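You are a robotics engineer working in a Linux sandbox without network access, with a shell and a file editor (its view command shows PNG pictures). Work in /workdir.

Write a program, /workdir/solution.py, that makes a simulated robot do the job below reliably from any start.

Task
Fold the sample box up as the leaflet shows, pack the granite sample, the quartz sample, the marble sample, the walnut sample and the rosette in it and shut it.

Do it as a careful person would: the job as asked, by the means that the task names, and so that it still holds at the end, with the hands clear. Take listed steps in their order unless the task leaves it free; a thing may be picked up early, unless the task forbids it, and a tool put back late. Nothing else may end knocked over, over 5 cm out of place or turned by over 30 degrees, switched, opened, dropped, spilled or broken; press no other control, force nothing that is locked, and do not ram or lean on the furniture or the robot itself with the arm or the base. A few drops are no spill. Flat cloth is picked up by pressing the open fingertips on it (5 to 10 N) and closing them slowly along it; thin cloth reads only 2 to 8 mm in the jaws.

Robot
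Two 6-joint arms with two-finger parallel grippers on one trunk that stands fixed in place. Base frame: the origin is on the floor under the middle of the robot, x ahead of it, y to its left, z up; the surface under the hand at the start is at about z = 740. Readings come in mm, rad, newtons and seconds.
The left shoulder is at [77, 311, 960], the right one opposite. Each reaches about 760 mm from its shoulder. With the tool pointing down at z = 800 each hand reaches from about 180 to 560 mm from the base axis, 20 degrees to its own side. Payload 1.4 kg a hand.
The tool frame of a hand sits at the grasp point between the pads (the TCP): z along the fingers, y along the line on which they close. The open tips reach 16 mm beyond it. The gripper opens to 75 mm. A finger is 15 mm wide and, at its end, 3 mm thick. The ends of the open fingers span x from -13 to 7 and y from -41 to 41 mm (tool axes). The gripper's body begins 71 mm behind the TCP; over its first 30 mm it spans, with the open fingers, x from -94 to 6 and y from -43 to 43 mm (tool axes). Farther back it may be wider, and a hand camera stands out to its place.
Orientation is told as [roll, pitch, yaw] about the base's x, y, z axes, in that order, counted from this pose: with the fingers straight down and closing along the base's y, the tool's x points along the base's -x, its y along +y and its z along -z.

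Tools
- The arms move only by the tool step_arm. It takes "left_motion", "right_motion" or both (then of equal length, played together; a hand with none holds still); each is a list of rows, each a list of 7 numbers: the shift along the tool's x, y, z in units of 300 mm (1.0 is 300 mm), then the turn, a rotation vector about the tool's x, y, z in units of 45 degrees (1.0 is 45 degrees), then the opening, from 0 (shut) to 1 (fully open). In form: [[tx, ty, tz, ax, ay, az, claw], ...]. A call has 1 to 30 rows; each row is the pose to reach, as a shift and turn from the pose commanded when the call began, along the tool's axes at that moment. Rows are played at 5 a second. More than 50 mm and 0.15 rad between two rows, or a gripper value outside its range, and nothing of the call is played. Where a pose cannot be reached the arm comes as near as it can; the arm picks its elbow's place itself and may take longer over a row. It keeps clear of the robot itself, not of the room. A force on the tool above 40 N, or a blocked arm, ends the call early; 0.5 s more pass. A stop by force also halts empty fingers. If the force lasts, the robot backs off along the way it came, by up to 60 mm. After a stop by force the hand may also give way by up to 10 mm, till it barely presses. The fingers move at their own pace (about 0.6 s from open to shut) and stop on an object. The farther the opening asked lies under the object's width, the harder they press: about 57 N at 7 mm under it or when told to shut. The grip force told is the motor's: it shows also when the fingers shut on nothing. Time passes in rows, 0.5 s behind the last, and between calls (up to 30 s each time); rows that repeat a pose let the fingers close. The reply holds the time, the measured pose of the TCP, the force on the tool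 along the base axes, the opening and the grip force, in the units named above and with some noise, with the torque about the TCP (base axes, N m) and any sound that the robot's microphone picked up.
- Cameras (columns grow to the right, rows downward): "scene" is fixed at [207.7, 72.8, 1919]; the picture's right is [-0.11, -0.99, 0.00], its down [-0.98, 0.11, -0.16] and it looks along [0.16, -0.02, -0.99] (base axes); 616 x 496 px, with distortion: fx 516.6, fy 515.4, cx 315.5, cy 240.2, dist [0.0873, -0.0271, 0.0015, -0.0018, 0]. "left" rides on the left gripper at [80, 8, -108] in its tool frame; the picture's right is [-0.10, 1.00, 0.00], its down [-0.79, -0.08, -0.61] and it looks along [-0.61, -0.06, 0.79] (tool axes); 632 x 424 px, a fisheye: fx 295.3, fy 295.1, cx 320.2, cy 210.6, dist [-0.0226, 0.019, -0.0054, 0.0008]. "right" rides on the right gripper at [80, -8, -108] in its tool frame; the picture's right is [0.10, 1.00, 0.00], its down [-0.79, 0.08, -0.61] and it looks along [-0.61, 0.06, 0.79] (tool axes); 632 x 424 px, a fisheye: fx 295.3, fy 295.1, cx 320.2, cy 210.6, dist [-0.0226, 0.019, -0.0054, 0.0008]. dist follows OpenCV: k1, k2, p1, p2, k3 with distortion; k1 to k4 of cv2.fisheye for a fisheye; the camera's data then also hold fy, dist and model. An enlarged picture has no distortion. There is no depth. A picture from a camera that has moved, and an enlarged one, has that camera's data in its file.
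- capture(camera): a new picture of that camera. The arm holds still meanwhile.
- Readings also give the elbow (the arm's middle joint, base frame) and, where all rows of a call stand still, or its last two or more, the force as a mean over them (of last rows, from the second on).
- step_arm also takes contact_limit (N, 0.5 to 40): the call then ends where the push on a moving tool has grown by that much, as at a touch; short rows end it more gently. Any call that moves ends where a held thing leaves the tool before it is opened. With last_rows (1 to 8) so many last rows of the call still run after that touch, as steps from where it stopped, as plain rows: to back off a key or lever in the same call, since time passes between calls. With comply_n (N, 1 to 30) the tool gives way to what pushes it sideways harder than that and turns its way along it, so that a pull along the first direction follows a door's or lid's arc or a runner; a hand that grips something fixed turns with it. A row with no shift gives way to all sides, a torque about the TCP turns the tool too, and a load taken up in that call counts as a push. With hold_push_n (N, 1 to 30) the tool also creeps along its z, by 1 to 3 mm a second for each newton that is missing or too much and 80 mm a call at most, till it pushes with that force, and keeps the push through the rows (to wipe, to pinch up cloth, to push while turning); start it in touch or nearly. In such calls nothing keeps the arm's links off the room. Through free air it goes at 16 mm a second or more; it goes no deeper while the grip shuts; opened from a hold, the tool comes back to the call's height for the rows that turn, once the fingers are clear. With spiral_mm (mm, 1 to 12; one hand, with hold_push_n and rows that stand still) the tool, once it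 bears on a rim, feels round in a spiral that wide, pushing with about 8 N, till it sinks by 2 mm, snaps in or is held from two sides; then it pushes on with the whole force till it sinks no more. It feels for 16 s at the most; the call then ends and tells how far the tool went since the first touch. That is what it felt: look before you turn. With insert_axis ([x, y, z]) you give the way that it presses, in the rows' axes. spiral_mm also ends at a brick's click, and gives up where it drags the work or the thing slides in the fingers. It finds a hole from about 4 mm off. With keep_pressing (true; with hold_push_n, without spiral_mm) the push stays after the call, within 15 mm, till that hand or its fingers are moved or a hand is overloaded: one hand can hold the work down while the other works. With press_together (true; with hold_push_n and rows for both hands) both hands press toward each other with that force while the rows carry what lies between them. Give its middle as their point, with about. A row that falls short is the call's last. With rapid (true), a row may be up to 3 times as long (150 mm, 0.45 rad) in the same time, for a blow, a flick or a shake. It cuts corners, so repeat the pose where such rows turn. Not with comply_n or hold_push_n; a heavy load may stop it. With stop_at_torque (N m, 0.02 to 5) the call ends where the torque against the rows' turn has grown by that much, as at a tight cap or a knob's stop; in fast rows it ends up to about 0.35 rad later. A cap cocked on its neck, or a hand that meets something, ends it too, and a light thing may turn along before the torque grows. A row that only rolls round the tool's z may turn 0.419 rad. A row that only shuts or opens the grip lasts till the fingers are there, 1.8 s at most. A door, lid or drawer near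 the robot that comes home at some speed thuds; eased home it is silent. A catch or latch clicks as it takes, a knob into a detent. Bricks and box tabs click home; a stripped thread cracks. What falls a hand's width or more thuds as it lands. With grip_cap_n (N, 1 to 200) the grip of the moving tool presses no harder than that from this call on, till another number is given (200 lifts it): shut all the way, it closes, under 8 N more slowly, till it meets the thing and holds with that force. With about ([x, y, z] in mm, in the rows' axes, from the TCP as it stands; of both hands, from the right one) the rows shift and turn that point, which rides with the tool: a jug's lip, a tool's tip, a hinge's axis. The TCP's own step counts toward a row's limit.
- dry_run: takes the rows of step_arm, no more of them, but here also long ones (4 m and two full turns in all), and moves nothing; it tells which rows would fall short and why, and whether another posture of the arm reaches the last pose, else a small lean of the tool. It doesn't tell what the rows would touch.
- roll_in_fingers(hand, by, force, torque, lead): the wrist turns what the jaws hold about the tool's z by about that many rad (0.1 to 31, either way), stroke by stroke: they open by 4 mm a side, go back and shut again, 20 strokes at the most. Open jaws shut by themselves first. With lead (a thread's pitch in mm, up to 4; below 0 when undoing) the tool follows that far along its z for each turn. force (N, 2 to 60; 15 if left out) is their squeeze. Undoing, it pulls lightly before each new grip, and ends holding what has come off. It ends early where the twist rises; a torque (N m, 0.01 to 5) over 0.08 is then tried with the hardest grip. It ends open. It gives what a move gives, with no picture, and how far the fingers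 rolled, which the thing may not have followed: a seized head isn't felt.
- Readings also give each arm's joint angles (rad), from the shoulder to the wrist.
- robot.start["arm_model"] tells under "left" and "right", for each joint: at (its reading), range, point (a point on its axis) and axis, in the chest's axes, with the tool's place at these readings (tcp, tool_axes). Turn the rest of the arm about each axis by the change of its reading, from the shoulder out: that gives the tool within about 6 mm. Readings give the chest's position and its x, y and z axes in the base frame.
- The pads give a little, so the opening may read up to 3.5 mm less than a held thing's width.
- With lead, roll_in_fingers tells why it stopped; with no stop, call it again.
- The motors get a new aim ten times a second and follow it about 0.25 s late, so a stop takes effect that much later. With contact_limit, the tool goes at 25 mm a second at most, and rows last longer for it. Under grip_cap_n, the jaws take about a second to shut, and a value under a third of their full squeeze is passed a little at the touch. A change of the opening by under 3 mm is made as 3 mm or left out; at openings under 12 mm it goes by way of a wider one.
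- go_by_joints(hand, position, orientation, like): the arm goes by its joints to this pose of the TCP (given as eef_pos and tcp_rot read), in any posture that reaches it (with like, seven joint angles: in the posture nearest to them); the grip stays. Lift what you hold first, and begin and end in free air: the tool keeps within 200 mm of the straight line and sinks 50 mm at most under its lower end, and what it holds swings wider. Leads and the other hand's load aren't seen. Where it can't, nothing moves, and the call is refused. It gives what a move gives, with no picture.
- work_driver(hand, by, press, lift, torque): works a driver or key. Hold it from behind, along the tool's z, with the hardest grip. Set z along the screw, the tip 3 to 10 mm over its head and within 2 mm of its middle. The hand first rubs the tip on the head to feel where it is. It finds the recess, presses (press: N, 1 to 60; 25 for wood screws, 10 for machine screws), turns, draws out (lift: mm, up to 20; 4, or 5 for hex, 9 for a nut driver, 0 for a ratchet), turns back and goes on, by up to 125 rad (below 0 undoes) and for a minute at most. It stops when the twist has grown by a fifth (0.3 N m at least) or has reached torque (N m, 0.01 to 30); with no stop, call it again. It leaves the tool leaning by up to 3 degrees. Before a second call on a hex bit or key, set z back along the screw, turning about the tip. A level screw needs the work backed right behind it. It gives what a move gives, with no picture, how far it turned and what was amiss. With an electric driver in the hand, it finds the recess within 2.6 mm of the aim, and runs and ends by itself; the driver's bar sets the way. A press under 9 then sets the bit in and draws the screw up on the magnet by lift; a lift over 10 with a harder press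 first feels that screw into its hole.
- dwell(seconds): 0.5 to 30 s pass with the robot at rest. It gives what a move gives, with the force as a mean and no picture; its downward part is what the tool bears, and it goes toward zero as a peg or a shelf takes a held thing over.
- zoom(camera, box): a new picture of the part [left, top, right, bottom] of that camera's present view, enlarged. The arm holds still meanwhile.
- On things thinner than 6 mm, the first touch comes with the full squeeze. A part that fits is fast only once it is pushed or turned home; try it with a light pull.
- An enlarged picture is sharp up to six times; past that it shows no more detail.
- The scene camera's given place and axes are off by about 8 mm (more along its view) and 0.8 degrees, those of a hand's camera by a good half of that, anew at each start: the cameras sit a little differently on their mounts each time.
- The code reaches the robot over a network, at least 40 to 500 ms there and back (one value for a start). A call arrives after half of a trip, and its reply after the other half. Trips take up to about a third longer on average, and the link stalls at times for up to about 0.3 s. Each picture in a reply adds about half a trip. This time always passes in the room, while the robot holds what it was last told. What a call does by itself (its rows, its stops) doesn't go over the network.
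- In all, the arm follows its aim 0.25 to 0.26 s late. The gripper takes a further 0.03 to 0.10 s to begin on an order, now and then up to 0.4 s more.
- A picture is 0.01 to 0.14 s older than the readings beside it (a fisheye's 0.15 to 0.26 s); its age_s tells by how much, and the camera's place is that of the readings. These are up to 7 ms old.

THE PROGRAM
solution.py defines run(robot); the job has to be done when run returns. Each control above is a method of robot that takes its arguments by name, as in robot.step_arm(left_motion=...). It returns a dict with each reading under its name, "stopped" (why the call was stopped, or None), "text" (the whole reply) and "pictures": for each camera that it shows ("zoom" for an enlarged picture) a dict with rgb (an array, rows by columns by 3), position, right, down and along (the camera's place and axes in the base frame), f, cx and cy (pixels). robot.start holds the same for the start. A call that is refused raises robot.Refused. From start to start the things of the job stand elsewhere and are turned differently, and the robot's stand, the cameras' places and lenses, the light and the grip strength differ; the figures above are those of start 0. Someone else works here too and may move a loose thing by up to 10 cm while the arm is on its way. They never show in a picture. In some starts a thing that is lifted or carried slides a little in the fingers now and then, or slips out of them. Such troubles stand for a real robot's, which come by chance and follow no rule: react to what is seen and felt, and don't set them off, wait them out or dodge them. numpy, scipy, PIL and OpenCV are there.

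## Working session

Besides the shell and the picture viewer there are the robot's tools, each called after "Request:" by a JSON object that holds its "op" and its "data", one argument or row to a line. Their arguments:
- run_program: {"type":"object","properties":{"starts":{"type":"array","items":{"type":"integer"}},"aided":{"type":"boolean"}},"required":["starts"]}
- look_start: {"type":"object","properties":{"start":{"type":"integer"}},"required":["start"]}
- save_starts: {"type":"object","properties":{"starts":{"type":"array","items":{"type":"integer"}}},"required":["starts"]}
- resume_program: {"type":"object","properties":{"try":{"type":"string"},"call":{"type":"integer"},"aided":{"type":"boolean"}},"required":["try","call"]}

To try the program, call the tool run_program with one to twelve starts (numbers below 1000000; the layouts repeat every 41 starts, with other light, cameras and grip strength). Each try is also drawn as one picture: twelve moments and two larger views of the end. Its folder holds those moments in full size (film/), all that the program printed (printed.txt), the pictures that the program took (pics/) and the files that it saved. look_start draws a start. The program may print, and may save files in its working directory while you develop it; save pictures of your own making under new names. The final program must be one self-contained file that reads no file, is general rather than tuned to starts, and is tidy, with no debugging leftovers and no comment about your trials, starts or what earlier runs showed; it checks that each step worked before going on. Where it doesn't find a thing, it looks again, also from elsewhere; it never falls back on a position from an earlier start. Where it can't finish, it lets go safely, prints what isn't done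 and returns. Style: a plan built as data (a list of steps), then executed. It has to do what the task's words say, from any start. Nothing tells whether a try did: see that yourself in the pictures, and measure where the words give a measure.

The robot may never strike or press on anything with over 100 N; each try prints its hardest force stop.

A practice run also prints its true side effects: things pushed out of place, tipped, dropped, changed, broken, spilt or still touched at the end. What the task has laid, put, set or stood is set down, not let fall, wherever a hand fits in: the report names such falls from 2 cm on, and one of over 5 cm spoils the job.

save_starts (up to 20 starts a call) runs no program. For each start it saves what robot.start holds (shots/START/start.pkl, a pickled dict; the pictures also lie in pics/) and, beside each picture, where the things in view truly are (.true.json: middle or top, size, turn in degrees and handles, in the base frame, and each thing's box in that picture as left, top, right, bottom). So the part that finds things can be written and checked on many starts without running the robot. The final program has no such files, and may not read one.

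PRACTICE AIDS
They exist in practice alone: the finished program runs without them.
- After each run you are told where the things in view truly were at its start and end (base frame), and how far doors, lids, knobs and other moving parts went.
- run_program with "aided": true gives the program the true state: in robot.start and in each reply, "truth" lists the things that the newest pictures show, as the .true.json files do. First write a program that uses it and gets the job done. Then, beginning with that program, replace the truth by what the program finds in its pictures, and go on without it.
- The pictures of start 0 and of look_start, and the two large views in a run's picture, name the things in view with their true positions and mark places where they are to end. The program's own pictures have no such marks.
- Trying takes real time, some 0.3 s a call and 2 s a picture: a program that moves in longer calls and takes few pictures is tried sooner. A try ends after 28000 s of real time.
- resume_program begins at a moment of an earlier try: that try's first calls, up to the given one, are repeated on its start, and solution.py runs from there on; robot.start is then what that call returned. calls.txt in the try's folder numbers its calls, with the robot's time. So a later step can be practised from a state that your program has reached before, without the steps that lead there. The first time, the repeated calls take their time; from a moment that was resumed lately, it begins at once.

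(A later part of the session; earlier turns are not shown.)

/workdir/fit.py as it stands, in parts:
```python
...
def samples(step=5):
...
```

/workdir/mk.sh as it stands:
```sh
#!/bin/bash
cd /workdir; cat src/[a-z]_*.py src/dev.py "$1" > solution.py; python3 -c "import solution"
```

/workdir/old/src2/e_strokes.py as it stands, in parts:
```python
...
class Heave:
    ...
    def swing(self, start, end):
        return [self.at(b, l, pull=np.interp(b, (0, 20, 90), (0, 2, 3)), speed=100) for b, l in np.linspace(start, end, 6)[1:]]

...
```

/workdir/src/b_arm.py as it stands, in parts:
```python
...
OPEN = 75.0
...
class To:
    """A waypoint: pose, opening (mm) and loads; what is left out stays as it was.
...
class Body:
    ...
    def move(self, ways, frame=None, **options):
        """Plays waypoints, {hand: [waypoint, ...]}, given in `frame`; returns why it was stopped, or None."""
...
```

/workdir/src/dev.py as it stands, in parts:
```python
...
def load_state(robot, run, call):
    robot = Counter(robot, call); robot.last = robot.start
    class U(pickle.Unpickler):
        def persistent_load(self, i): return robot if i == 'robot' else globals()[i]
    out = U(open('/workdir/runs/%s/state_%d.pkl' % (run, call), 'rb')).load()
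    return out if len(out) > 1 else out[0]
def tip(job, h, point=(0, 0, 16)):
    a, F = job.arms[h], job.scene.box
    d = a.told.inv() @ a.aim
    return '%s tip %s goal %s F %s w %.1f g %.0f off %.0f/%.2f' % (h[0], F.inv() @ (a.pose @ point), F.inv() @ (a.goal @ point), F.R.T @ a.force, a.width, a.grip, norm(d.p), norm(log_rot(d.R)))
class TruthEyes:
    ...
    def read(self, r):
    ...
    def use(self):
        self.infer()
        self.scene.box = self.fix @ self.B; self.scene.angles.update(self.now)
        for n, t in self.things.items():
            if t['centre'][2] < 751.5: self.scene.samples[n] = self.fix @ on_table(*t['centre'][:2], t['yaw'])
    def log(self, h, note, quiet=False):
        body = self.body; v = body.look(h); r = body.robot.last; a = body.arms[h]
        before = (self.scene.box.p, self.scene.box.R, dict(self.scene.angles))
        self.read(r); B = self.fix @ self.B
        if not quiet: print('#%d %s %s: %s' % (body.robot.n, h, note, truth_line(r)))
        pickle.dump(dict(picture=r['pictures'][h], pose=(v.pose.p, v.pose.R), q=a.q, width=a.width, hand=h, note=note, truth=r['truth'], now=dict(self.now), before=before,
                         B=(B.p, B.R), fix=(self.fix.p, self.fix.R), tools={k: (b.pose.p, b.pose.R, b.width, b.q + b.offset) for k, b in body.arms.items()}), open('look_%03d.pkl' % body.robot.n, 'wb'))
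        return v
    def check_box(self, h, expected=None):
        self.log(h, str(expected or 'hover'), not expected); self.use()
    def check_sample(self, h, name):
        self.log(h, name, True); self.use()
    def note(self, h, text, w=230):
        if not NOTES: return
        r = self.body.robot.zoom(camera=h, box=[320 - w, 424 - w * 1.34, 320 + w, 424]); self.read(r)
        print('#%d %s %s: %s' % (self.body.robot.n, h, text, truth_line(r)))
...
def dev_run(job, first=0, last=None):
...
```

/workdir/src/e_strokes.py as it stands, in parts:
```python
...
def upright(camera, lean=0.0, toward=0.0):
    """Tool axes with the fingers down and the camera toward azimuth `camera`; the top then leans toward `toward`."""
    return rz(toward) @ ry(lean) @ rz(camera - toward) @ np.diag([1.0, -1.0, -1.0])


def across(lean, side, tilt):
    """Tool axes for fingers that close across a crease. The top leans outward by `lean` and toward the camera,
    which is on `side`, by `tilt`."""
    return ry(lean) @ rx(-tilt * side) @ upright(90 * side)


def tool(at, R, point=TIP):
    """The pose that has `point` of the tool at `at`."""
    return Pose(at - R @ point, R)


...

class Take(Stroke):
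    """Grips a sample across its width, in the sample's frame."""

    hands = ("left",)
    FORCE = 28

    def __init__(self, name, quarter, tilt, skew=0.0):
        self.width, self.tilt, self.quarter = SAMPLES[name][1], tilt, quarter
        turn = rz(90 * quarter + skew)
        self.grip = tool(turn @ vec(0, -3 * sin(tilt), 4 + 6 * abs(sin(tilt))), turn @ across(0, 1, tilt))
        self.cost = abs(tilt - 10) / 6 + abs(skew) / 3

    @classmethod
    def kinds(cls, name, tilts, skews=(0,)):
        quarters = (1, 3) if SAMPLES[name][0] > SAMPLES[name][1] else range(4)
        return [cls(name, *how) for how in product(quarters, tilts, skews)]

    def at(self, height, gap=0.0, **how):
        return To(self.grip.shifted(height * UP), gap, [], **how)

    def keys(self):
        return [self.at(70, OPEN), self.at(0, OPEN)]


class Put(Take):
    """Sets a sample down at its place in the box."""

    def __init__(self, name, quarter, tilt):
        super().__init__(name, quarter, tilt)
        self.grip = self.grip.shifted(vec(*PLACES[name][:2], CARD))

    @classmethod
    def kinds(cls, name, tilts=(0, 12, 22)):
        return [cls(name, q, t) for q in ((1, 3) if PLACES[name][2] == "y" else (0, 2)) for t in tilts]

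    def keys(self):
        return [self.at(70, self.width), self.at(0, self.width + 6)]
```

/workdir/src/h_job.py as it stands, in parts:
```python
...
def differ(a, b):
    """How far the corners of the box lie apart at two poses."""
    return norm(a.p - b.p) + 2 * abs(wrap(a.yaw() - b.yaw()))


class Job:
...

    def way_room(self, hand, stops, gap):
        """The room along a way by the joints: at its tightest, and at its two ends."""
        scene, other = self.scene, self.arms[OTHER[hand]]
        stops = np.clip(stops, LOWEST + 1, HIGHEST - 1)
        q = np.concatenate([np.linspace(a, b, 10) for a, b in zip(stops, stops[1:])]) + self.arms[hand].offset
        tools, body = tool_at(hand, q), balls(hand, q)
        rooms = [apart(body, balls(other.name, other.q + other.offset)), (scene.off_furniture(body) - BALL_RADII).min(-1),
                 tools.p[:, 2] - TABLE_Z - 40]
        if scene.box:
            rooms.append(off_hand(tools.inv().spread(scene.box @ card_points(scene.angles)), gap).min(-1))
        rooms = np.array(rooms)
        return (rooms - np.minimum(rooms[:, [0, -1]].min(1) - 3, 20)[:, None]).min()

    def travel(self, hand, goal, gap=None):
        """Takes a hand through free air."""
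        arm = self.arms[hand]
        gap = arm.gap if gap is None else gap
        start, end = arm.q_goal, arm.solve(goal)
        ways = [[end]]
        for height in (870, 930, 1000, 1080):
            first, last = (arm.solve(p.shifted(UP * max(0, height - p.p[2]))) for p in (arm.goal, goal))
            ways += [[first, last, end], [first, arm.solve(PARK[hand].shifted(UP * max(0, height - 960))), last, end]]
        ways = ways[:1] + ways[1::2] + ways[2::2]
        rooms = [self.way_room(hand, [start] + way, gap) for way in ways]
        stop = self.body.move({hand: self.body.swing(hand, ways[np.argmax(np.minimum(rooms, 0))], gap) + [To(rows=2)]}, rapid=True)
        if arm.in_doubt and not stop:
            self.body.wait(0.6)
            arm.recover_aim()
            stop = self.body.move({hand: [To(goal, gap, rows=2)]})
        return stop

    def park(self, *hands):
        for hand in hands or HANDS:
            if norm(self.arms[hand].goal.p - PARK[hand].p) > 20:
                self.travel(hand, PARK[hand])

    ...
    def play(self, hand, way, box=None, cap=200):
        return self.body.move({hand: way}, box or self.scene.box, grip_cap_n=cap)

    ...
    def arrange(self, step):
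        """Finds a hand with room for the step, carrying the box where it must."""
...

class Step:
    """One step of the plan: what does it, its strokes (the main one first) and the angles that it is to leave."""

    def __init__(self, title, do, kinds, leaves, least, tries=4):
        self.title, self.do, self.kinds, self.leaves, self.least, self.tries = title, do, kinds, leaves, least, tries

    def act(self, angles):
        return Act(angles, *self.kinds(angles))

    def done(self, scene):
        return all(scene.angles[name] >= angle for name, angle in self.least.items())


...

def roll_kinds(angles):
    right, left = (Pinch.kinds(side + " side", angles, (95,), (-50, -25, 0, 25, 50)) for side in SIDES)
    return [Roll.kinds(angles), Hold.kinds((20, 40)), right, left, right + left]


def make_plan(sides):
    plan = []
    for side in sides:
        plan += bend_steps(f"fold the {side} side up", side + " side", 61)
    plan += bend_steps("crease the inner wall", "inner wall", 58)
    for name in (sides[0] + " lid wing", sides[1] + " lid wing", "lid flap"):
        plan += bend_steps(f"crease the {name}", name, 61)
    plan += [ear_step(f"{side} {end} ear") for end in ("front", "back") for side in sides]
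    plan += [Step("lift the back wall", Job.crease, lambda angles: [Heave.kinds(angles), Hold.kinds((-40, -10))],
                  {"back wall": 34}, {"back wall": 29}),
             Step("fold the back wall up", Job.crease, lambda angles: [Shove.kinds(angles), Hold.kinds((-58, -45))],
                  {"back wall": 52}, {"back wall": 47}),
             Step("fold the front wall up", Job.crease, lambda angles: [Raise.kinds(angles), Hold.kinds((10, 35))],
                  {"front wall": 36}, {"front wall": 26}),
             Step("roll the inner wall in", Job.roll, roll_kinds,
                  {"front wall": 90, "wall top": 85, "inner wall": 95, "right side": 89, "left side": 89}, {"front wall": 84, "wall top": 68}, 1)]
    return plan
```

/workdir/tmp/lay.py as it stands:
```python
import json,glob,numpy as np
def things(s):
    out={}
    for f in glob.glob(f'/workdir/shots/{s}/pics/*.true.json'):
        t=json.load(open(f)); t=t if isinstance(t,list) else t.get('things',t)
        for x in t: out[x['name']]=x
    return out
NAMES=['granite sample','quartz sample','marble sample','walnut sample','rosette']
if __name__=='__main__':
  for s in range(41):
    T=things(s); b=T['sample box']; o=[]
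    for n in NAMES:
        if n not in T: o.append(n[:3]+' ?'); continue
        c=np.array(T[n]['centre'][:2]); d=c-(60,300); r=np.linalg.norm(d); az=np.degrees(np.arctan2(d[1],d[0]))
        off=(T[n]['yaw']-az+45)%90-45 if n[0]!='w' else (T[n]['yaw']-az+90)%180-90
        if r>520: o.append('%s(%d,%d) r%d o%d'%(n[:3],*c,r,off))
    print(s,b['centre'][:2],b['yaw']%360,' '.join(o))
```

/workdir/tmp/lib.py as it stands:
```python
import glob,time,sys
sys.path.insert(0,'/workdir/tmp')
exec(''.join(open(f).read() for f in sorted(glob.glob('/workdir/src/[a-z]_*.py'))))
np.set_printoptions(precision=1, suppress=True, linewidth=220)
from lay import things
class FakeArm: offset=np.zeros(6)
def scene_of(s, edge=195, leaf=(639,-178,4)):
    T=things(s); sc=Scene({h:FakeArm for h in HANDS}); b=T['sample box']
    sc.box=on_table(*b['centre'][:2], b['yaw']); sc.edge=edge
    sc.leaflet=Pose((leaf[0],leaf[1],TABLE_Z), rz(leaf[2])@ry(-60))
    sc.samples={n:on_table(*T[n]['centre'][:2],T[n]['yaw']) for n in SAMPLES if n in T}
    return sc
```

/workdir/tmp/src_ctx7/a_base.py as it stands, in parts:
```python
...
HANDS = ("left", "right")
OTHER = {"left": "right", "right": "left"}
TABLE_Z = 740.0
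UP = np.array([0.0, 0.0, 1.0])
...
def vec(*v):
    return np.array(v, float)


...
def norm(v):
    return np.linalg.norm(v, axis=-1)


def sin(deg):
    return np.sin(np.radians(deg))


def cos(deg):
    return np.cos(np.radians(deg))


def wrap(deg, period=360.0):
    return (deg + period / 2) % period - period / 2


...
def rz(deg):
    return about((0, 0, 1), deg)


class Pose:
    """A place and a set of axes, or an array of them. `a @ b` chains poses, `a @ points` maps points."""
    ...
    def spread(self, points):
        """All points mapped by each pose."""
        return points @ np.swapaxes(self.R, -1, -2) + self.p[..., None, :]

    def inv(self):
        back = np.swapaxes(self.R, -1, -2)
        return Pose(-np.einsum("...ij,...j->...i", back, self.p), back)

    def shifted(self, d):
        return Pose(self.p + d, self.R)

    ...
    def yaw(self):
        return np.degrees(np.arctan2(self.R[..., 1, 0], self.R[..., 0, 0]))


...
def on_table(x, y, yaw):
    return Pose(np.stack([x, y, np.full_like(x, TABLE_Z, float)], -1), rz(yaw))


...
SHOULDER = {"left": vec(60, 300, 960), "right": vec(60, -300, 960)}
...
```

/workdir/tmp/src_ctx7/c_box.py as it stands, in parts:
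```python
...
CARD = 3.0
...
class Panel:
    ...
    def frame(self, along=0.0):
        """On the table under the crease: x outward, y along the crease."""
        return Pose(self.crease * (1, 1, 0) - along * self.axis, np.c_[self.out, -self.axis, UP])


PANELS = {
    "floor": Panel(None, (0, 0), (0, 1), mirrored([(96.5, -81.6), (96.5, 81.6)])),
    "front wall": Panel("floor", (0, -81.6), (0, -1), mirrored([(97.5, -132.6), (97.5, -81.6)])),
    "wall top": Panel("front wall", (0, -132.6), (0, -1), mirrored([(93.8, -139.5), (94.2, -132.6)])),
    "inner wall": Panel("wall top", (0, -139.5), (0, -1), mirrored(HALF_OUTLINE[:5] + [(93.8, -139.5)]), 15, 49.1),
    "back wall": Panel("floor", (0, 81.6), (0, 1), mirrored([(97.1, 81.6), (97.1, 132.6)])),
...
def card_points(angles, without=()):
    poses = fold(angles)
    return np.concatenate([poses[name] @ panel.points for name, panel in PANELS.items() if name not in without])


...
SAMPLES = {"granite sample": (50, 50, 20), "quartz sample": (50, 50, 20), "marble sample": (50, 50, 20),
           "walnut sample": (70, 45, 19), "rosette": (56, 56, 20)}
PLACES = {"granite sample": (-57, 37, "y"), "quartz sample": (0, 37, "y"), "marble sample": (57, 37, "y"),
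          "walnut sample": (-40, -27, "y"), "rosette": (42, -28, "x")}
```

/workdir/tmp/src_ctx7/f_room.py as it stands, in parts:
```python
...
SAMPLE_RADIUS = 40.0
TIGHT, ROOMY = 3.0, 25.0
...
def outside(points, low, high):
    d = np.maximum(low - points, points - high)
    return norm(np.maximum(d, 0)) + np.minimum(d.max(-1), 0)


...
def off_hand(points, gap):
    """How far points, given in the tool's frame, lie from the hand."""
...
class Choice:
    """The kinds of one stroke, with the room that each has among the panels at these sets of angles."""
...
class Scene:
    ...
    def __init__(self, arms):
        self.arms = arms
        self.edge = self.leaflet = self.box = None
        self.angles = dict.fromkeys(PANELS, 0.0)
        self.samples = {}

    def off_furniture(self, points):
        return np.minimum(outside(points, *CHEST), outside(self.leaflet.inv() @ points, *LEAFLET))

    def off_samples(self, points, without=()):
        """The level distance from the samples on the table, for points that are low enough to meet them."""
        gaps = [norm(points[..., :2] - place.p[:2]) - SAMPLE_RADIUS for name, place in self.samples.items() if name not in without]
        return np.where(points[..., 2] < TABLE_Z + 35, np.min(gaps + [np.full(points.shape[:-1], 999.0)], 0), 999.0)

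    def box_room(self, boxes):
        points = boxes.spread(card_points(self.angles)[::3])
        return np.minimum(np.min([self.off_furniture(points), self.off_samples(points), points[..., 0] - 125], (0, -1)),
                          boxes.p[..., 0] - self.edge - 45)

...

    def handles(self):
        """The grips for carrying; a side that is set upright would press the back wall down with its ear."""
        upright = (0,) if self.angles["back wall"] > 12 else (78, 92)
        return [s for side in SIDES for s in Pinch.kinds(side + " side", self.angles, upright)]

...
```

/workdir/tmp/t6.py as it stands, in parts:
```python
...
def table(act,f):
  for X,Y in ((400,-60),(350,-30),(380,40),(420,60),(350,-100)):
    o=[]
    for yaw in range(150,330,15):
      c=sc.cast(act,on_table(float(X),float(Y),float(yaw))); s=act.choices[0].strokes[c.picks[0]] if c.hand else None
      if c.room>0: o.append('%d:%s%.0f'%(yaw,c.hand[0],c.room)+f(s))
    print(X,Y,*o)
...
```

```bash
cd /workdir && python3 - <<'EOF'
p='src/e_strokes.py'; s=open(p).read()
a=s.index('class Take(Stroke):')
s=s[:a]+'''class Take(Stroke):
    """Grips a sample across its width, in the sample's frame."""

    FORCE, TILTS = 35, (0, 12, 22)

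    def __init__(self, name, quarter, tilt):
        self.width, self.tilt = SAMPLES[name][1], tilt
        turn = rz(90 * quarter)
        self.grip = tool(turn @ vec(0, -3 * sin(tilt), 4 + 6 * sin(tilt)), turn @ across(0, 1, tilt))
        self.cost = abs(tilt - 10) / 6

    @classmethod
    def kinds(cls, name):
        quarters = (1, 3) if SAMPLES[name][0] > SAMPLES[name][1] else range(4)
        return [cls(name, *how) for how in product(quarters, cls.TILTS)]

    def at(self, height, gap=0.0, **how):
        return To(self.grip.shifted(height * UP), gap, [], **how)

    def keys(self):
        return [self.at(68, OPEN), self.at(0, OPEN)]


class Put(Take):
    """Sets a sample down at its place in the box."""

    hands = ("left",)

    def __init__(self, name, quarter, tilt):
        super().__init__(name, quarter, tilt)
        self.grip = self.grip.shifted(vec(*PLACES[name][:2], CARD))

    @classmethod
    def kinds(cls, name):
        return [cls(name, *how) for how in product((1, 3) if PLACES[name][2] == "y" else (0, 2), cls.TILTS)]

    def keys(self):
        return [self.at(65, self.width), self.at(0, self.width + 6)]


class Slide(Stroke):
    """The shut fingers lean over a sample, bear on its far top edge and draw it along; in the sample's frame."""

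    PRESS = 3.0

    def __init__(self, name, heading, length, lean, camera):
        half, self.way = vec(*SAMPLES[name][:2]) / 2, vec(cos(heading), sin(heading), 0)
        self.edge = UP * SAMPLES[name][2] - self.way * ((half / (np.abs(self.way[:2]) + 1e-6)).min() + 2)
        self.length, self.R = length, upright(heading + camera, lean, heading)
        self.touch = vec(0, 5.5 * np.sign(-self.R[2, 1]), 16 - min(10 / cos(lean), 16))
        self.cost = abs(wrap(heading, 90)) / 2 + abs(lean - 40) / 5 + length / 40

    @classmethod
    def kinds(cls, name):
        return [cls(name, *how) for how in product(range(0, 360, 15), (40, 75, 110, 150), (25, 40, 55), (90, -90))]

    def at(self, along, height=0.0, press=0.0, **how):
        return To(tool(self.edge + along * self.way + height * UP, self.R, self.touch), 0, [(-press * UP, self.touch)], **how)

    def draw(self):
        return [self.at(-4, 8), self.at(-2, 0, self.PRESS, speed=40), self.at(self.length, 0, self.PRESS, speed=80), To(rows=2)]

    def leave(self):
        return [self.at(self.length - 5, 6), self.at(self.length - 15, 55)]

    def keys(self):
        return [self.at(-4, 50), self.at(-4), self.at(self.length), self.leave()[-1]]
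'''
open(p,'w').write(s)

p='src/f_room.py'; s=open(p).read()
s=s.replace('''        self.samples = {}

''','''        self.samples, self.packed = {}, {}    # poses on the table, and in the frame of the box

''')
s=s.replace('''    def handles(self):''','''    def sample_room(self, name, points):
        """How far a sample at these points would lie from everything else."""
        card = self.box @ card_points(self.angles)
        card = norm(points[..., None, :2] - card[card[:, 2] < TABLE_Z + 60, :2]).min(-1)
        return np.min([self.off_samples(points, (name,)), self.off_furniture(points + 20 * UP), card, points[..., 0] - self.edge], 0) - SAMPLE_RADIUS

    def sample_rooms(self, name, strokes, hand):
        """The room that each of these strokes has on a sample on the table."""
        choice, place = Choice(strokes), self.samples[name]
        room = self.room(choice, hand, place[None], False)[:, 0]
        things = np.concatenate([self.box @ card_points(self.angles)] + [p @ sample_points(n) for n, p in self.samples.items() if n != name])
        for i in np.flatnonzero(room > 0):
            room[i] = min(room[i], 3 * off_hand((place @ choice.poses[i]).inv().spread(things), choice.gaps[i, :, None]).min())
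        return room

    def grips(self, name):
        """The best way to take a sample and to set it down in the box, or None."""
        takes, puts = Take.kinds(name), Put.kinds(name)
        rooms = zip(takes, self.sample_rooms(name, takes, "left")), zip(puts, self.room(Choice(puts, self.angles), "left", self.box[None])[:, 0])
        pairs = [(min(a, 15) + min(b, 15) - take.cost, take, put) for (take, a), (put, b) in product(*rooms)
                 if take.tilt == put.tilt and a > TIGHT and b > 0]
        return max(pairs, key=lambda pair: pair[0])[1:] if pairs else None

    def sliding(self, name, least_y):
        """The hand and the slide that bring a sample nearest to where it is handy and beyond `least_y`, or None."""
        def awkward(p):
            reach = norm((p - SHOULDER["left"])[..., :2])
            return np.maximum(np.abs(reach - 370) - 80, 0) + np.maximum(310 - p[..., 0], 0) + np.maximum(least_y - p[..., 1], 0)

        place, slides = self.samples[name], Slide.kinds(name)
        ways = place.p + np.array([place.R @ s.way * s.length for s in slides])[:, None] * np.linspace(0.2, 1, 5)[:, None]
        free = self.sample_room(name, ways).min(1) > min(0, self.sample_room(name, place.p) - 1)
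        gain = awkward(place.p) - awkward(ways[:, -1]) - [s.cost for s in slides]
        able = np.flatnonzero(free & (gain > 0))
        options = [(gain[i] + min(room, 15), hand, slides[i]) for hand in HANDS if len(able)
                   for i, room in zip(able, self.sample_rooms(name, [slides[i] for i in able], hand)) if room > TIGHT]
        return max(options, key=lambda option: option[0])[1:] if options else None

    def handles(self):''')
open(p,'w').write(s)

p='src/c_box.py'; s=open(p).read()
s+='''

def sample_points(name):
    """Points round the top of a sample, in its own frame."""
    length, width, height = SAMPLES[name]
    return np.array([(x * length / 2, y * width / 2, height) for x, y in product(np.linspace(-1, 1, 5), repeat=2)])
'''
open(p,'w').write(s)

p='src/h_job.py'; s=open(p).read()
s=s.replace('''    def travel(self, hand, goal, gap=None):
        """Takes a hand through free air."""''','''    def travel(self, hand, goal, gap=None, laden=False):
        """Takes a hand through free air."""''')
s=s.replace('''        rooms = [self.way_room(hand, [start] + way, gap) for way in ways]
        stop = self.body.move({hand: self.body.swing(hand, ways[np.argmax(np.minimum(rooms, 0))], gap) + [To(rows=2)]}, rapid=True)''','''        rooms = [self.way_room(hand, [start] + way, gap, laden) for way in ways]
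        stop = self.body.move({hand: self.body.swing(hand, ways[np.argmax(np.minimum(rooms, 0))], gap) + [To(rows=2)]}, rapid=not laden)''')
s=s.replace("def way_room(self, hand, stops, gap):","def way_room(self, hand, stops, gap, laden):")
s=s.replace('''            rooms.append(off_hand(tools.inv().spread(scene.box @ card_points(scene.angles)), gap).min(-1))
''','''            card = tools.inv().spread(scene.box @ card_points(scene.angles))
            rooms.append(off_hand(card, 50 if laden else gap).min(-1))
            if laden:
                rooms.append(outside(card, vec(-42, -30, -10), vec(42, 30, 22)).min(-1))
''')
s=s.replace('''

class Step:''','''
    # Packing

    def reach_for(self, hand, name, stroke):
        """Takes a hand to where a stroke on a sample begins and looks; tells whether the sample is still about there."""
        place, first = self.scene.samples[name], stroke.keys()[0]
        self.park(OTHER[hand])
        stop = self.travel(hand, place @ first.pose, first.gap)
        self.eyes.check_sample(hand, name)
        return not stop and name in self.scene.samples and differ(place, self.scene.samples[name]) < 30

    def slide(self, name, least_y=-999):
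        way = self.scene.sliding(name, least_y)
        if way is None:
            return False
        hand, slide = way
        if self.reach_for(hand, name, slide):
            place = self.scene.samples[name]
            self.play(hand, slide.draw(), place)
            print(tip(self, hand), 'slide', name, place.p, place.yaw(), '->', place @ (slide.way * slide.length), 'lean', np.degrees(np.arccos(-slide.R[2, 2])))
            self.eyes.note(hand, 'drawn')
            self.play(hand, slide.leave(), place)
            self.scene.samples[name] = place @ Pose(slide.way * slide.length)
            self.eyes.check_sample(hand, name)
            print('  now', self.scene.samples[name].p, self.scene.samples[name].yaw())
        return True

    def pack(self, step):
        name, scene, arm = step.sample, self.scene, self.arms["left"]
        self.arrange(step)
        grips = scene.grips(name)
        if grips is None:
            self.slide(name)
            return
        take, put = grips
        if not self.reach_for("left", name, take):
            return
        place = scene.samples[name]
        self.play("left", [take.at(22, OPEN), take.at(0, OPEN, speed=80), take.at(0, take.width + 6, rows=2)], place)
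        self.play("left", [To(gap=0), take.at(0), take.at(68, speed=100)], place, take.FORCE)
        print(tip(self, 'left'))
        if abs(arm.width - take.width + 1) < 5:
            del scene.samples[name]
            self.travel("left", scene.box @ put.keys()[0].pose, laden=True)
            self.eyes.check_box("left")
            self.play("left", [put.at(65), put.at(8, speed=100), put.at(-2, speed=40), To(rows=2)], cap=take.FORCE)
            print(tip(self, 'left'))
            self.eyes.note("left", 'put')
            self.play("left", [put.at(0, put.width + 7, rows=3), put.at(25, put.width + 7, speed=80), put.at(75, put.width)])
        self.eyes.check_sample("left", name)


class Step:''')
s=s.replace('''def roll_kinds(angles):''','''class PackStep(Step):
    def __init__(self, name):
        super().__init__(f"pack the {name}", Job.pack, lambda angles: [Put.kinds(name)], {}, {}, 10)
        self.sample = name

    def done(self, scene):
        return self.sample in scene.packed


def roll_kinds(angles):''')
s=s.replace('''{"front wall": 84, "wall top": 68}, 1)]
''','''{"front wall": 84, "wall top": 68}, 1)]
    plan += [PackStep(name) for name in SAMPLES]
''')
open(p,'w').write(s)

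p='src/dev.py'; s=open(p).read()
s=s.replace('''            if t['centre'][2] < 751.5: self.scene.samples[n] = self.fix @ on_table(*t['centre'][:2], t['yaw'])
''','''            P = self.fix @ on_table(*t['centre'][:2], t['yaw']); inb = self.scene.box.inv() @ P
            if not hasattr(self.scene, 'packed'): self.scene.packed = {}
            if abs(inb.p[0]) < 96 and abs(inb.p[1]) < 80 and t['centre'][2] < 775:
                self.scene.packed[n] = inb; self.scene.samples.pop(n, None)
            elif t['centre'][2] < 751.5: self.scene.samples[n] = P
''')
s=s.replace('''        self.log(h, name, True); self.use()
''','''        self.log(h, name, True); self.use()
        if name in self.scene.packed: print('packed', name, self.scene.packed[name].p, '%.0f' % self.scene.packed[name].yaw(), self.things.get(name, {}).get('centre'))
''')
open(p,'w').write(s)
EOF
cat > exp/e36.py <<'EOF'
def run(robot):
    job = load_state(robot, '071_start39', 472)
    job.scene.packed = {}
    dev_run(job, 20, 25)
EOF
./mk.sh exp/e36.py
cat > tmp/t10.py <<'EOF'
exec(open('/workdir/tmp/lib.py').read())
import time
for s in range(41):
    sc=scene_of(s, 150, (900,-178,0)); out=[]
    sc.box=on_table(420.,-93.,206.); sc.angles.update({'front wall':90,'wall top':81,'inner wall':98,'right side':89,'left side':89,'back wall':44,'lid flap':65,'right lid wing':63,'left lid wing':63,**{k:88 for k in PANELS if 'ear' in k}})
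    t=time.time()
    todo=list(sc.samples); n_sl=0
    for it in range(25):
        if not todo: break
        ok=[n for n in todo if sc.grips(n)]
        if ok:
            todo.remove(ok[0]); del sc.samples[ok[0]]; continue
        for n in todo:
            w=sc.sliding(n,-999)
            if w:
                p=sc.samples[n]; sc.samples[n]=p@Pose(w[1].way*w[1].length)
                out.append('%s%s h%s c%.0f l%d lean%.0f'%(n[:3],p.p[:2].astype(int),w[0][0],w[1].cost,w[1].length,np.degrees(np.arccos(-w[1].R[2,2])))); break
        else: break
    print(s,'%.0fs'%(time.time()-t),' | '.join(out), 'STUCK %s'%[(n,sc.samples[n].p[:2]) for n in todo] if todo else '')
EOF
timeout 500 python3 tmp/t10.py
```

```text
0 2s gra[539 104] hl c2 l75 lean40 | qua[652  25] hl c4 l150 lean40 STUCK [('granite sample', array([466.2, 122.1])), ('quartz sample', array([504.3,  51. ])), ('marble sample', array([311.,  48.]))]
1 2s gra[481  31] hl c9 l75 lean40 | mar[589 171] hl c11 l150 lean40 STUCK [('granite sample', array([442.4,  95.3])), ('quartz sample', array([320., 148.])), ('marble sample', array([505.1, 295.4]))]
2 2s qua[525  65] hl c18 l110 lean40 | mar[514 279] hl c1 l40 lean40 STUCK [('granite sample', array([393.,  96.])), ('quartz sample', array([473.4, 162.1])), ('marble sample', array([478. , 296.5]))]
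3 1s gra[216 153] hr c28 l110 lean55 | gra[300  82] hl c4 l40 lean25 STUCK [('granite sample', array([340.1,  85.8])), ('quartz sample', array([343., 202.])), ('marble sample', array([447., 250.]))]
4 2s gra[256  56] hl c28 l110 lean55 | mar[527  26] hl c3 l110 lean40 | ros[636 149] hl c11 l150 lean40 STUCK [('granite sample', array([319.1, 146.1])), ('quartz sample', array([356.,  45.])), ('marble sample', array([472. , 121.3]))]
5 1s qua[313 206] hl c1 l40 lean40 STUCK [('granite sample', array([388., 289.])), ('quartz sample', array([352.9, 208.8])), ('marble sample', array([395., 395.]))]
6 2s gra[696  92] hl c7 l150 lean55 | gra[548 120] hl c2 l75 lean40 | qua[636 -21] hl c21 l110 lean55 | qua[566  64] hl c8 l40 lean40 STUCK [('granite sample', array([475.1, 134.9])), ('quartz sample', array([527. ,  68.7])), ('marble sample', array([330.,  72.]))]
7 1s gra[675 168] hl c7 l150 lean55 | gra[558 262] hl c2 l75 lean40 STUCK [('granite sample', array([500.1, 309.6])), ('quartz sample', array([394., 331.])), ('marble sample', array([491., 172.]))]
8 3s gra[680  74] hl c22 l150 lean55 | gra[535 115] hl c6 l110 lean25 | qua[584 332] hl c2 l75 lean40 | mar[521 247] hl c1 l40 lean40 | ros[664 215] hl c10 l110 lean40 STUCK [('granite sample', array([429.1,  88.7])), ('quartz sample', array([509. , 329.4])), ('marble sample', array([492.7, 218.7]))]
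9 1s gra[262 183] hl c12 l75 lean25 STUCK [('granite sample', array([330. , 151.3])), ('quartz sample', array([399., 219.])), ('marble sample', array([347., 367.]))]
10 3s qua[544 121] hl c4 l150 lean40 | mar[716  65] hl c6 l110 lean55 | mar[623 124] hl c10 l110 lean40 | mar[519 158] hl c1 l40 lean40 | ros[623 212] hl c1 l40 lean40 STUCK [('granite sample', array([448., 100.])), ('quartz sample', array([505.2, 265.9])), ('marble sample', array([485.6, 180.7]))]
11 2s mar[672 187] hl c4 l150 lean40 | mar[522 200] hl c1 l40 lean40 STUCK [('granite sample', array([390., 219.])), ('quartz sample', array([424., 382.])), ('marble sample', array([482.7, 203.6]))]
12 3s gra[266   6] hr c5 l75 lean25 | qua[569  26] hl c22 l150 lean55 | qua[542 173] hl c2 l75 lean40 | mar[482  54] hl c2 l75 lean40 STUCK [('granite sample', array([340.7,  12.5])), ('quartz sample', array([472.5, 199.4])), ('marble sample', array([453.9, 123.5]))]
13 2s gra[312 162] hl c1 l40 lean40 | qua[566  75] hl c18 l110 lean40 | ros[669  82] hl c4 l150 lean40 STUCK [('granite sample', array([341.3, 189.3])), ('quartz sample', array([477. , 139.7])), ('marble sample', array([448., 254.]))]
14 1s qua[669 110] hl c10 l110 lean40 | qua[559 121] hl c16 l40 lean40 STUCK [('granite sample', array([484., 175.])), ('quartz sample', array([528.5,  96.3])), ('marble sample', array([427.,  59.]))]
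15 1s mar[255  24] hl c12 l75 lean25 STUCK [('granite sample', array([458.,  93.])), ('quartz sample', array([350., 123.])), ('marble sample', array([328.9,  37. ])), ('walnut sample', array([245., -66.]))]
16 1s mar[588  98] hl c4 l150 lean40 STUCK [('granite sample', array([389., 233.])), ('quartz sample', array([323., 143.])), ('marble sample', array([448.9, 154.2]))]
17 2s gra[662 128] hl c11 l150 lean40 | gra[512 133] hl c2 l75 lean40 | mar[531  42] hl c18 l110 lean40 STUCK [('granite sample', array([495.2, 206.3])), ('quartz sample', array([392.,  66.])), ('marble sample', array([453.2, 119.8]))]
18 2s qua[679 190] hl c11 l150 lean40 | qua[532 221] hl c8 l40 lean40 STUCK [('granite sample', array([313.,  83.])), ('quartz sample', array([502.6, 248. ])), ('marble sample', array([462., 176.]))]
19 2s ros[211  -1] hl c20 l75 lean55 | ros[272  42] hr c16 l40 lean40 STUCK [('granite sample', array([423., 189.])), ('quartz sample', array([366., -33.])), ('marble sample', array([363.,  86.])), ('rosette', array([308.7,  25.1]))]
20 3s qua[295 166] hl c1 l40 lean40 | ros[237 291] hl c4 l150 lean40 STUCK [('granite sample', array([475., 129.])), ('quartz sample', array([334.6, 160.4])), ('marble sample', array([356., 245.])), ('walnut sample', array([204., 168.]))]
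21 2s qua[549 312] hl c2 l75 lean40 | mar[624 165] hl c11 l150 lean40 STUCK [('granite sample', array([416., 259.])), ('quartz sample', array([502.8, 371.1])), ('marble sample', array([474.8, 149.3]))]
22 2s mar[582  33] hl c11 l150 lean40 | mar[491 152] hl c1 l40 lean40 STUCK [('granite sample', array([326., -39.])), ('quartz sample', array([385.,  37.])), ('marble sample', array([476.7, 189.9]))]
23 3s gra[635  12] hl c11 l150 lean40 | gra[503  84] hl c2 l75 lean40 | wal[277  94] hl c1 l40 lean40 STUCK [('granite sample', array([431. , 102.9])), ('quartz sample', array([478.,  -5.])), ('marble sample', array([382.,  30.]))]
24 2s gra[554  65] hl c1 l40 lean40 | gra[514  69] hr c11 l150 lean40 | wal[589 206] hl c2 l75 lean40 STUCK [('granite sample', array([366.1,  45.7])), ('quartz sample', array([483., 294.])), ('marble sample', array([459., 147.]))]
25 2s gra[610 139] hl c4 l150 lean40 | gra[511 252] hl c1 l40 lean40 | qua[341 273] hl c1 l40 lean40 STUCK [('granite sample', array([485.3, 282.4])), ('quartz sample', array([347.3, 233.5])), ('marble sample', array([404., 142.]))]
26 2s gra[268 344] hl c6 l110 lean25 | mar[286 257] hl c2 l75 lean40 STUCK [('granite sample', array([365.1, 395.6])), ('quartz sample', array([435., 282.])), ('marble sample', array([340. , 204.9]))]
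27 2s wal[619  23] hl c3 l110 lean40 | ros[671 133] hl c19 l150 lean40 STUCK [('granite sample', array([355., 115.])), ('quartz sample', array([456., 159.])), ('marble sample', array([493., 317.]))]
28 2s gra[258  75] hr c2 l75 lean40 | qua[482  96] hl c1 l40 lean40 | mar[575 130] hl c19 l150 lean40 STUCK [('granite sample', array([320.2,  33.1])), ('quartz sample', array([467. , 133.1])), ('marble sample', array([502.3, 261.2]))]
29 1s gra[250  13] hl c6 l110 lean25 | qua[523  91] hl c2 l75 lean40 STUCK [('granite sample', array([336.7,  80.7])), ('quartz sample', array([476.8, 150.1])), ('marble sample', array([426.,  39.]))]
30 2s gra[531 184] hl c1 l40 lean40 | qua[592 104] hl c14 l150 lean55 STUCK [('granite sample', array([491.1, 186.8])), ('quartz sample', array([443.1,  85.7])), ('marble sample', array([353.,  85.]))]
31 3s qua[605  35] hl c5 l75 lean55 | mar[492 132] hl c4 l40 lean55 | qua[565  98] hl c1 l40 lean40 | wal[489  36] hl c10 l110 lean40 STUCK [('granite sample', array([319.,  12.])), ('quartz sample', array([544.1, 132.5])), ('marble sample', array([466.3, 162.6]))]
32 2s gra[292 125] hl c1 l40 lean40 | qua[527 145] hl c2 l75 lean40 | mar[615 224] hl c4 l150 lean40 STUCK [('granite sample', array([326.6, 145. ])), ('quartz sample', array([453.4, 159.3])), ('marble sample', array([480.2, 289.8]))]
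33 2s mar[726 218] hl c14 l150 lean55 | mar[585 271] hl c11 l150 lean40 STUCK [('granite sample', array([451., 273.])), ('quartz sample', array([438., 355.])), ('marble sample', array([469.4, 177.4]))]
34 1s  STUCK [('granite sample', array([349., 103.])), ('quartz sample', array([461., 175.])), ('marble sample', array([459.,  69.]))]
35 2s qua[684 137] hl c8 l40 lean40 | mar[566 125] hl c11 l150 lean40 | qua[646 150] hl c3 l110 lean40 STUCK [('granite sample', array([454., 117.])), ('quartz sample', array([536.4, 157.7])), ('marble sample', array([491. , 254.9]))]
36 3s qua[506 185] hl c1 l40 lean40 | mar[586  80] hl c14 l150 lean55 | mar[542 223] hl c10 l110 lean40 | ros[568 -20] hl c17 l75 lean40 STUCK [('granite sample', array([451.,  88.])), ('quartz sample', array([466.2, 188.5])), ('marble sample', array([510. , 328.6]))]
37 1s  STUCK [('granite sample', array([429., 104.])), ('quartz sample', array([412., 208.])), ('marble sample', array([349.,  44.]))]
38 2s gra[527 274] hl c1 l40 lean40 | qua[629 127] hl c10 l110 lean40 | qua[542 194] hl c9 l75 lean40 | mar[526  96] hl c14 l150 lean25 STUCK [('granite sample', array([488.5, 285. ])), ('quartz sample', array([472.8, 166.6])), ('marble sample', array([379.8,  62.3]))]
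39 2s mar[259 308] hl c3 l110 lean40 | wal[607 226] hl c3 l110 lean40 STUCK [('granite sample', array([377., 186.])), ('quartz sample', array([477., 130.])), ('marble sample', array([336.8, 385.8]))]
40 1s qua[267 123] hl c2 l75 lean40 STUCK [('granite sample', array([456., 154.])), ('quartz sample', array([340.1, 139.9])), ('marble sample', array([453., 281.]))]
```

```bash
cd /workdir && cat > tmp/t11.py <<'EOF'
exec(open('/workdir/tmp/lib.py').read())
sc=scene_of(39); sc.samples={}
sc.angles.update({'front wall':90,'wall top':81,'inner wall':98,'right side':89,'left side':89,'back wall':44,'lid flap':65,'right lid wing':63,'left lid wing':63,**{k:88 for k in PANELS if 'ear' in k}})
chs={n:Choice(Put.kinds(n),sc.angles) for n in SAMPLES}
for n,c in chs.items(): print(n,c.clear)
xs=np.arange(290,520,30.); ys=np.arange(-160,170,40.)
for yaw in (180,210,240,270,300,330):
    X,Y=np.meshgrid(xs,ys,indexing='ij'); B=on_table(X.ravel(),Y.ravel(),np.full(X.size,float(yaw)))
    r=np.array([sc.room(c,'left',B).max(0) for c in chs.values()]); br=sc.box_room(B)
    print('yaw',yaw,'ys',ys)
    for i,x in enumerate(xs): print(int(x),' '.join(''.join('gqmwr'[k] if r[k,i*len(ys)+j]>7 else '.' for k in range(5))+('!' if br[i*len(ys)+j]<12 else ' ') for j in range(len(ys))))
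EOF
python3 tmp/t11.py
```

```text
granite sample [ 9.6  9.3  4.6 -4.  12.2 15.6]
quartz sample [16.4 34.2 58.3 16.4 34.2 58.3]
marble sample [-4.  12.2 15.6  9.6  9.3  4.6]
walnut sample [30.8 28.1 27.4 21.8 29.5 24.5]
rosette [-2.2 35.2 34.4 38.1 36.5 31.1]
yaw 180 ys [-160. -120.  -80.  -40.    0.   40.   80.  120.  160.]
290 ...w.! gq.w.! gq.w.! g..w.! g..w.! gq.w.! g..w.! gq.w.! gq.w.!
320 ...wr  ...wr  gq.wr  gq.wr  gq.wr  gq.wr  gq.wr  gq.wr  gq.wr 
350 ...wr  .q.wr  gqmwr  gqmwr  gqmwr  gqmwr  gqmwr  gqmwr  gqmwr 
380 ....r  ...wr  .qmwr  gqmwr  gqmwr  gqmwr  gqmwr  gqmwr  gqmwr 
410 ....r  ...wr  .qmwr  gqmwr  gqmwr  gqmwr  gqmwr  gqmwr  gqmwr 
440 ....r  ....r  ...wr  .qmwr  gqmwr  gqmwr  gqmwr  gqmwr  gqmwr 
470 .....  ....r  ....r  .qmwr  .qmwr  gqmwr  gqmwr  gqmwr  gqmwr 
500 .....  .....  ....r  ....r  .qmwr  .qmwr  gqmwr  gqmwr  gqmwr 
yaw 210 ys [-160. -120.  -80.  -40.    0.   40.   80.  120.  160.]
290 ...w.  gq.w.  gq.w.  gq.w.  gq.w.  gq.w.  gq.w.  gq.w.  gq.w. 
320 ...wr  ...wr  gqmwr  gqmwr  gqmwr  gqmwr  gqmwr  gqmwr  gqmwr 
350 ...wr  ...wr  gqmwr  gqmwr  gqmwr  gqmwr  gqmwr  gqmwr  gqmwr 
380 ....r  ...wr  ...wr  gqmwr  gqmwr  gqmwr  gqmwr  gqmwr  gqmwr 
410 ....r  ...wr  ...wr  .qmwr  gqmwr  gqmwr  gqmwr  gqmwr  gqmwr 
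440 ....r  ....r  ...wr  ...wr  gqmwr  gqmwr  gqmwr  gqmwr  gqmwr 
470 .....  ....r  ....r  ...wr  ...wr  gqmwr  gqmwr  gqmwr  gqmwr 
500 .....  ....r  ....r! ....r! ...wr! ..mwr! .qmwr! gqmwr! gqmwr!
yaw 240 ys [-160. -120.  -80.  -40.    0.   40.   80.  120.  160.]
290 gq.w.  gqmw.  gqmw.  gqmw.  gqmw.  gqmw.  gqmw.  gqmw.  gqmw. 
320 ...w.  gq.w.  gqmw.  gqmw.  gqmw.  gqmw.  gqmw.  gqmw.  gqmw. 
350 ...w.  ...wr  gqmwr  gqmwr  gqmwr  gqmwr  gqmwr  gqmwr  gqmwr 
380 ...wr  ...wr  gq.wr  gqmwr  gqmwr  gqmwr  gqmwr  gqmwr  gqmwr 
410 .....  ...wr  ...wr  gq.wr  gqmwr  gqmwr  gqmwr  gqmwr  gqmwr 
440 .....  ...wr  ...wr  ...wr  gq.wr  gqmwr  gqmwr  gqmwr  gqmwr 
470 .....! .....! ...wr! ...wr! ...wr! ...wr! gqmwr! gqmwr  gqmwr 
500 .....! .....! ....r! ....r! ...wr! ...wr! ...wr! gqmwr! gqmwr 
yaw 270 ys [-160. -120.  -80.  -40.    0.   40.   80.  120.  160.]
290 gq.w.  gqmw.  gqmw.  gqmw.  gqmw.  gqmw.  gqmw.  gqmw.  gqmw. 
320 gq.w.  gqmw.  gqmwr  gqmwr  gqmwr  gqmwr  gqmwr  gqmwr  gqmwr 
350 g..w.  gq.w.  gqmwr  gqmwr  gqmwr  gqmwr  gqmwr  gqmwr  gqmwr 
380 ...w.  gq.wr  gq.wr  gqmwr  gqmwr  gqmwr  gqmwr  gqmwr  gqmwr 
410 ...w.  ...w.  gq.wr  gqmwr  gqmwr  gqmwr  gqmwr  gqmwr  gqmwr 
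440 ...w.  ...w.  ...wr  gq.wr  gqmwr  gqmwr  gqmwr  gqmwr  gqmwr 
470 .....  ...w.! ...w.! ...wr! gq.wr! gqmwr! gqmwr! gqmwr! gqmwr 
500 .....! .....! ...w.! ...w.! ...wr! gq.wr! gq.wr! gqmwr! gqmwr 
yaw 300 ys [-160. -120.  -80.  -40.    0.   40.   80.  120.  160.]
290 gqm..  gqm..  gqm.r  gqm.r  gqm.r  gqm.r  gqm.r  gqm.r  gqm.r 
320 gq.w.  gqmw.  gqmwr  gqmwr  gqmwr  gqmwr  gqmwr  gqmwr  gqmwr 
350 gq.w.  gqmw.  gqmwr  gqmwr  gqmwr  gqmwr  gqmwr  gqmwr  gqmwr 
380 gq.w.  gq.w.  gqmw.  gqmwr  gqmwr  gqmwr  gqmwr  gqmwr  gqmwr 
410 g..w.  gq.w.  gq.w.  gqmwr  gqmwr  gqmwr  gqmwr  gqmwr  gqmwr 
440 ...w.  g..w.  gq.w.  gq.w.  gqmwr  gqmwr  gqmwr  gqmwr  gqmwr 
470 ...w.! ...w.! g..w.! gq.w.! gq.w.! gqmwr  gqmwr  gqmwr  gqmwr 
500 .....! ...w.! ...w.! g..w.! gq.w.! gq.wr! gqmwr  gqmwr  gqmwr 
yaw 330 ys [-160. -120.  -80.  -40.    0.   40.   80.  120.  160.]
290 .qm..  .qm.r  .qm.r  .qm.r  .qm.r  .qm.r  .qm.r  .qm.r  .qm.r 
320 gqm..  gqm..  gqm.r  gqm.r  gqm.r  gqm.r  gqm.r  gqm.r  gqm.r 
350 gq.w.  gqmw.  gqmwr  gqmwr  gqmwr  gqmwr  gqmwr  gqmwr  gqmwr 
380 gq.w.  gqmw.  gqmw.  gqmwr  gqmwr  gqmwr  gqmwr  gqmwr  gqmwr 
410 gq.w.  gq.w.  gqmw.  gqmw.  gqmwr  gqmwr  gqmwr  gqmwr  gqmwr 
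440 .....  gq.w.  gq.w.  gqmw.  gqmw.  gqmwr  gqmwr  gqmwr  gqmwr 
470 .....  g..w.  gq.w.  gq.w.  gqmw.  gqmw.  gqmwr  gqmwr  gqmwr 
500 .....! .....! g..w.! gq.w.! gq.w.! gqmw.  gqmw.  gqmwr  gqmwr 
```

```bash
cd /workdir && python3 - <<'EOF'
p='src/c_box.py'; s=open(p).read()
s=s.replace('''PLACES = {"granite sample": (-57, 37, "y"), "quartz sample": (0, 37, "y"), "marble sample": (57, 37, "y"),
          "walnut sample": (-40, -27, "y"), "rosette": (42, -28, "x")}''','''PLACES = {"granite sample": (-56, 34, "y"), "quartz sample": (0, 34, "y"), "marble sample": (56, 34, "y"),
          "walnut sample": (-40, -29, "y"), "rosette": (42, -29, "x")}''')
open(p,'w').write(s)
EOF
sed -i 's/on_table(420.,-93.,206.)/on_table(360.,-70.,240.)/' tmp/t10.py; ./mk.sh exp/e36.py; (timeout 500 python3 tmp/t10.py > tmp/t10.out 2>&1 &)
```

```text
(no output)
```

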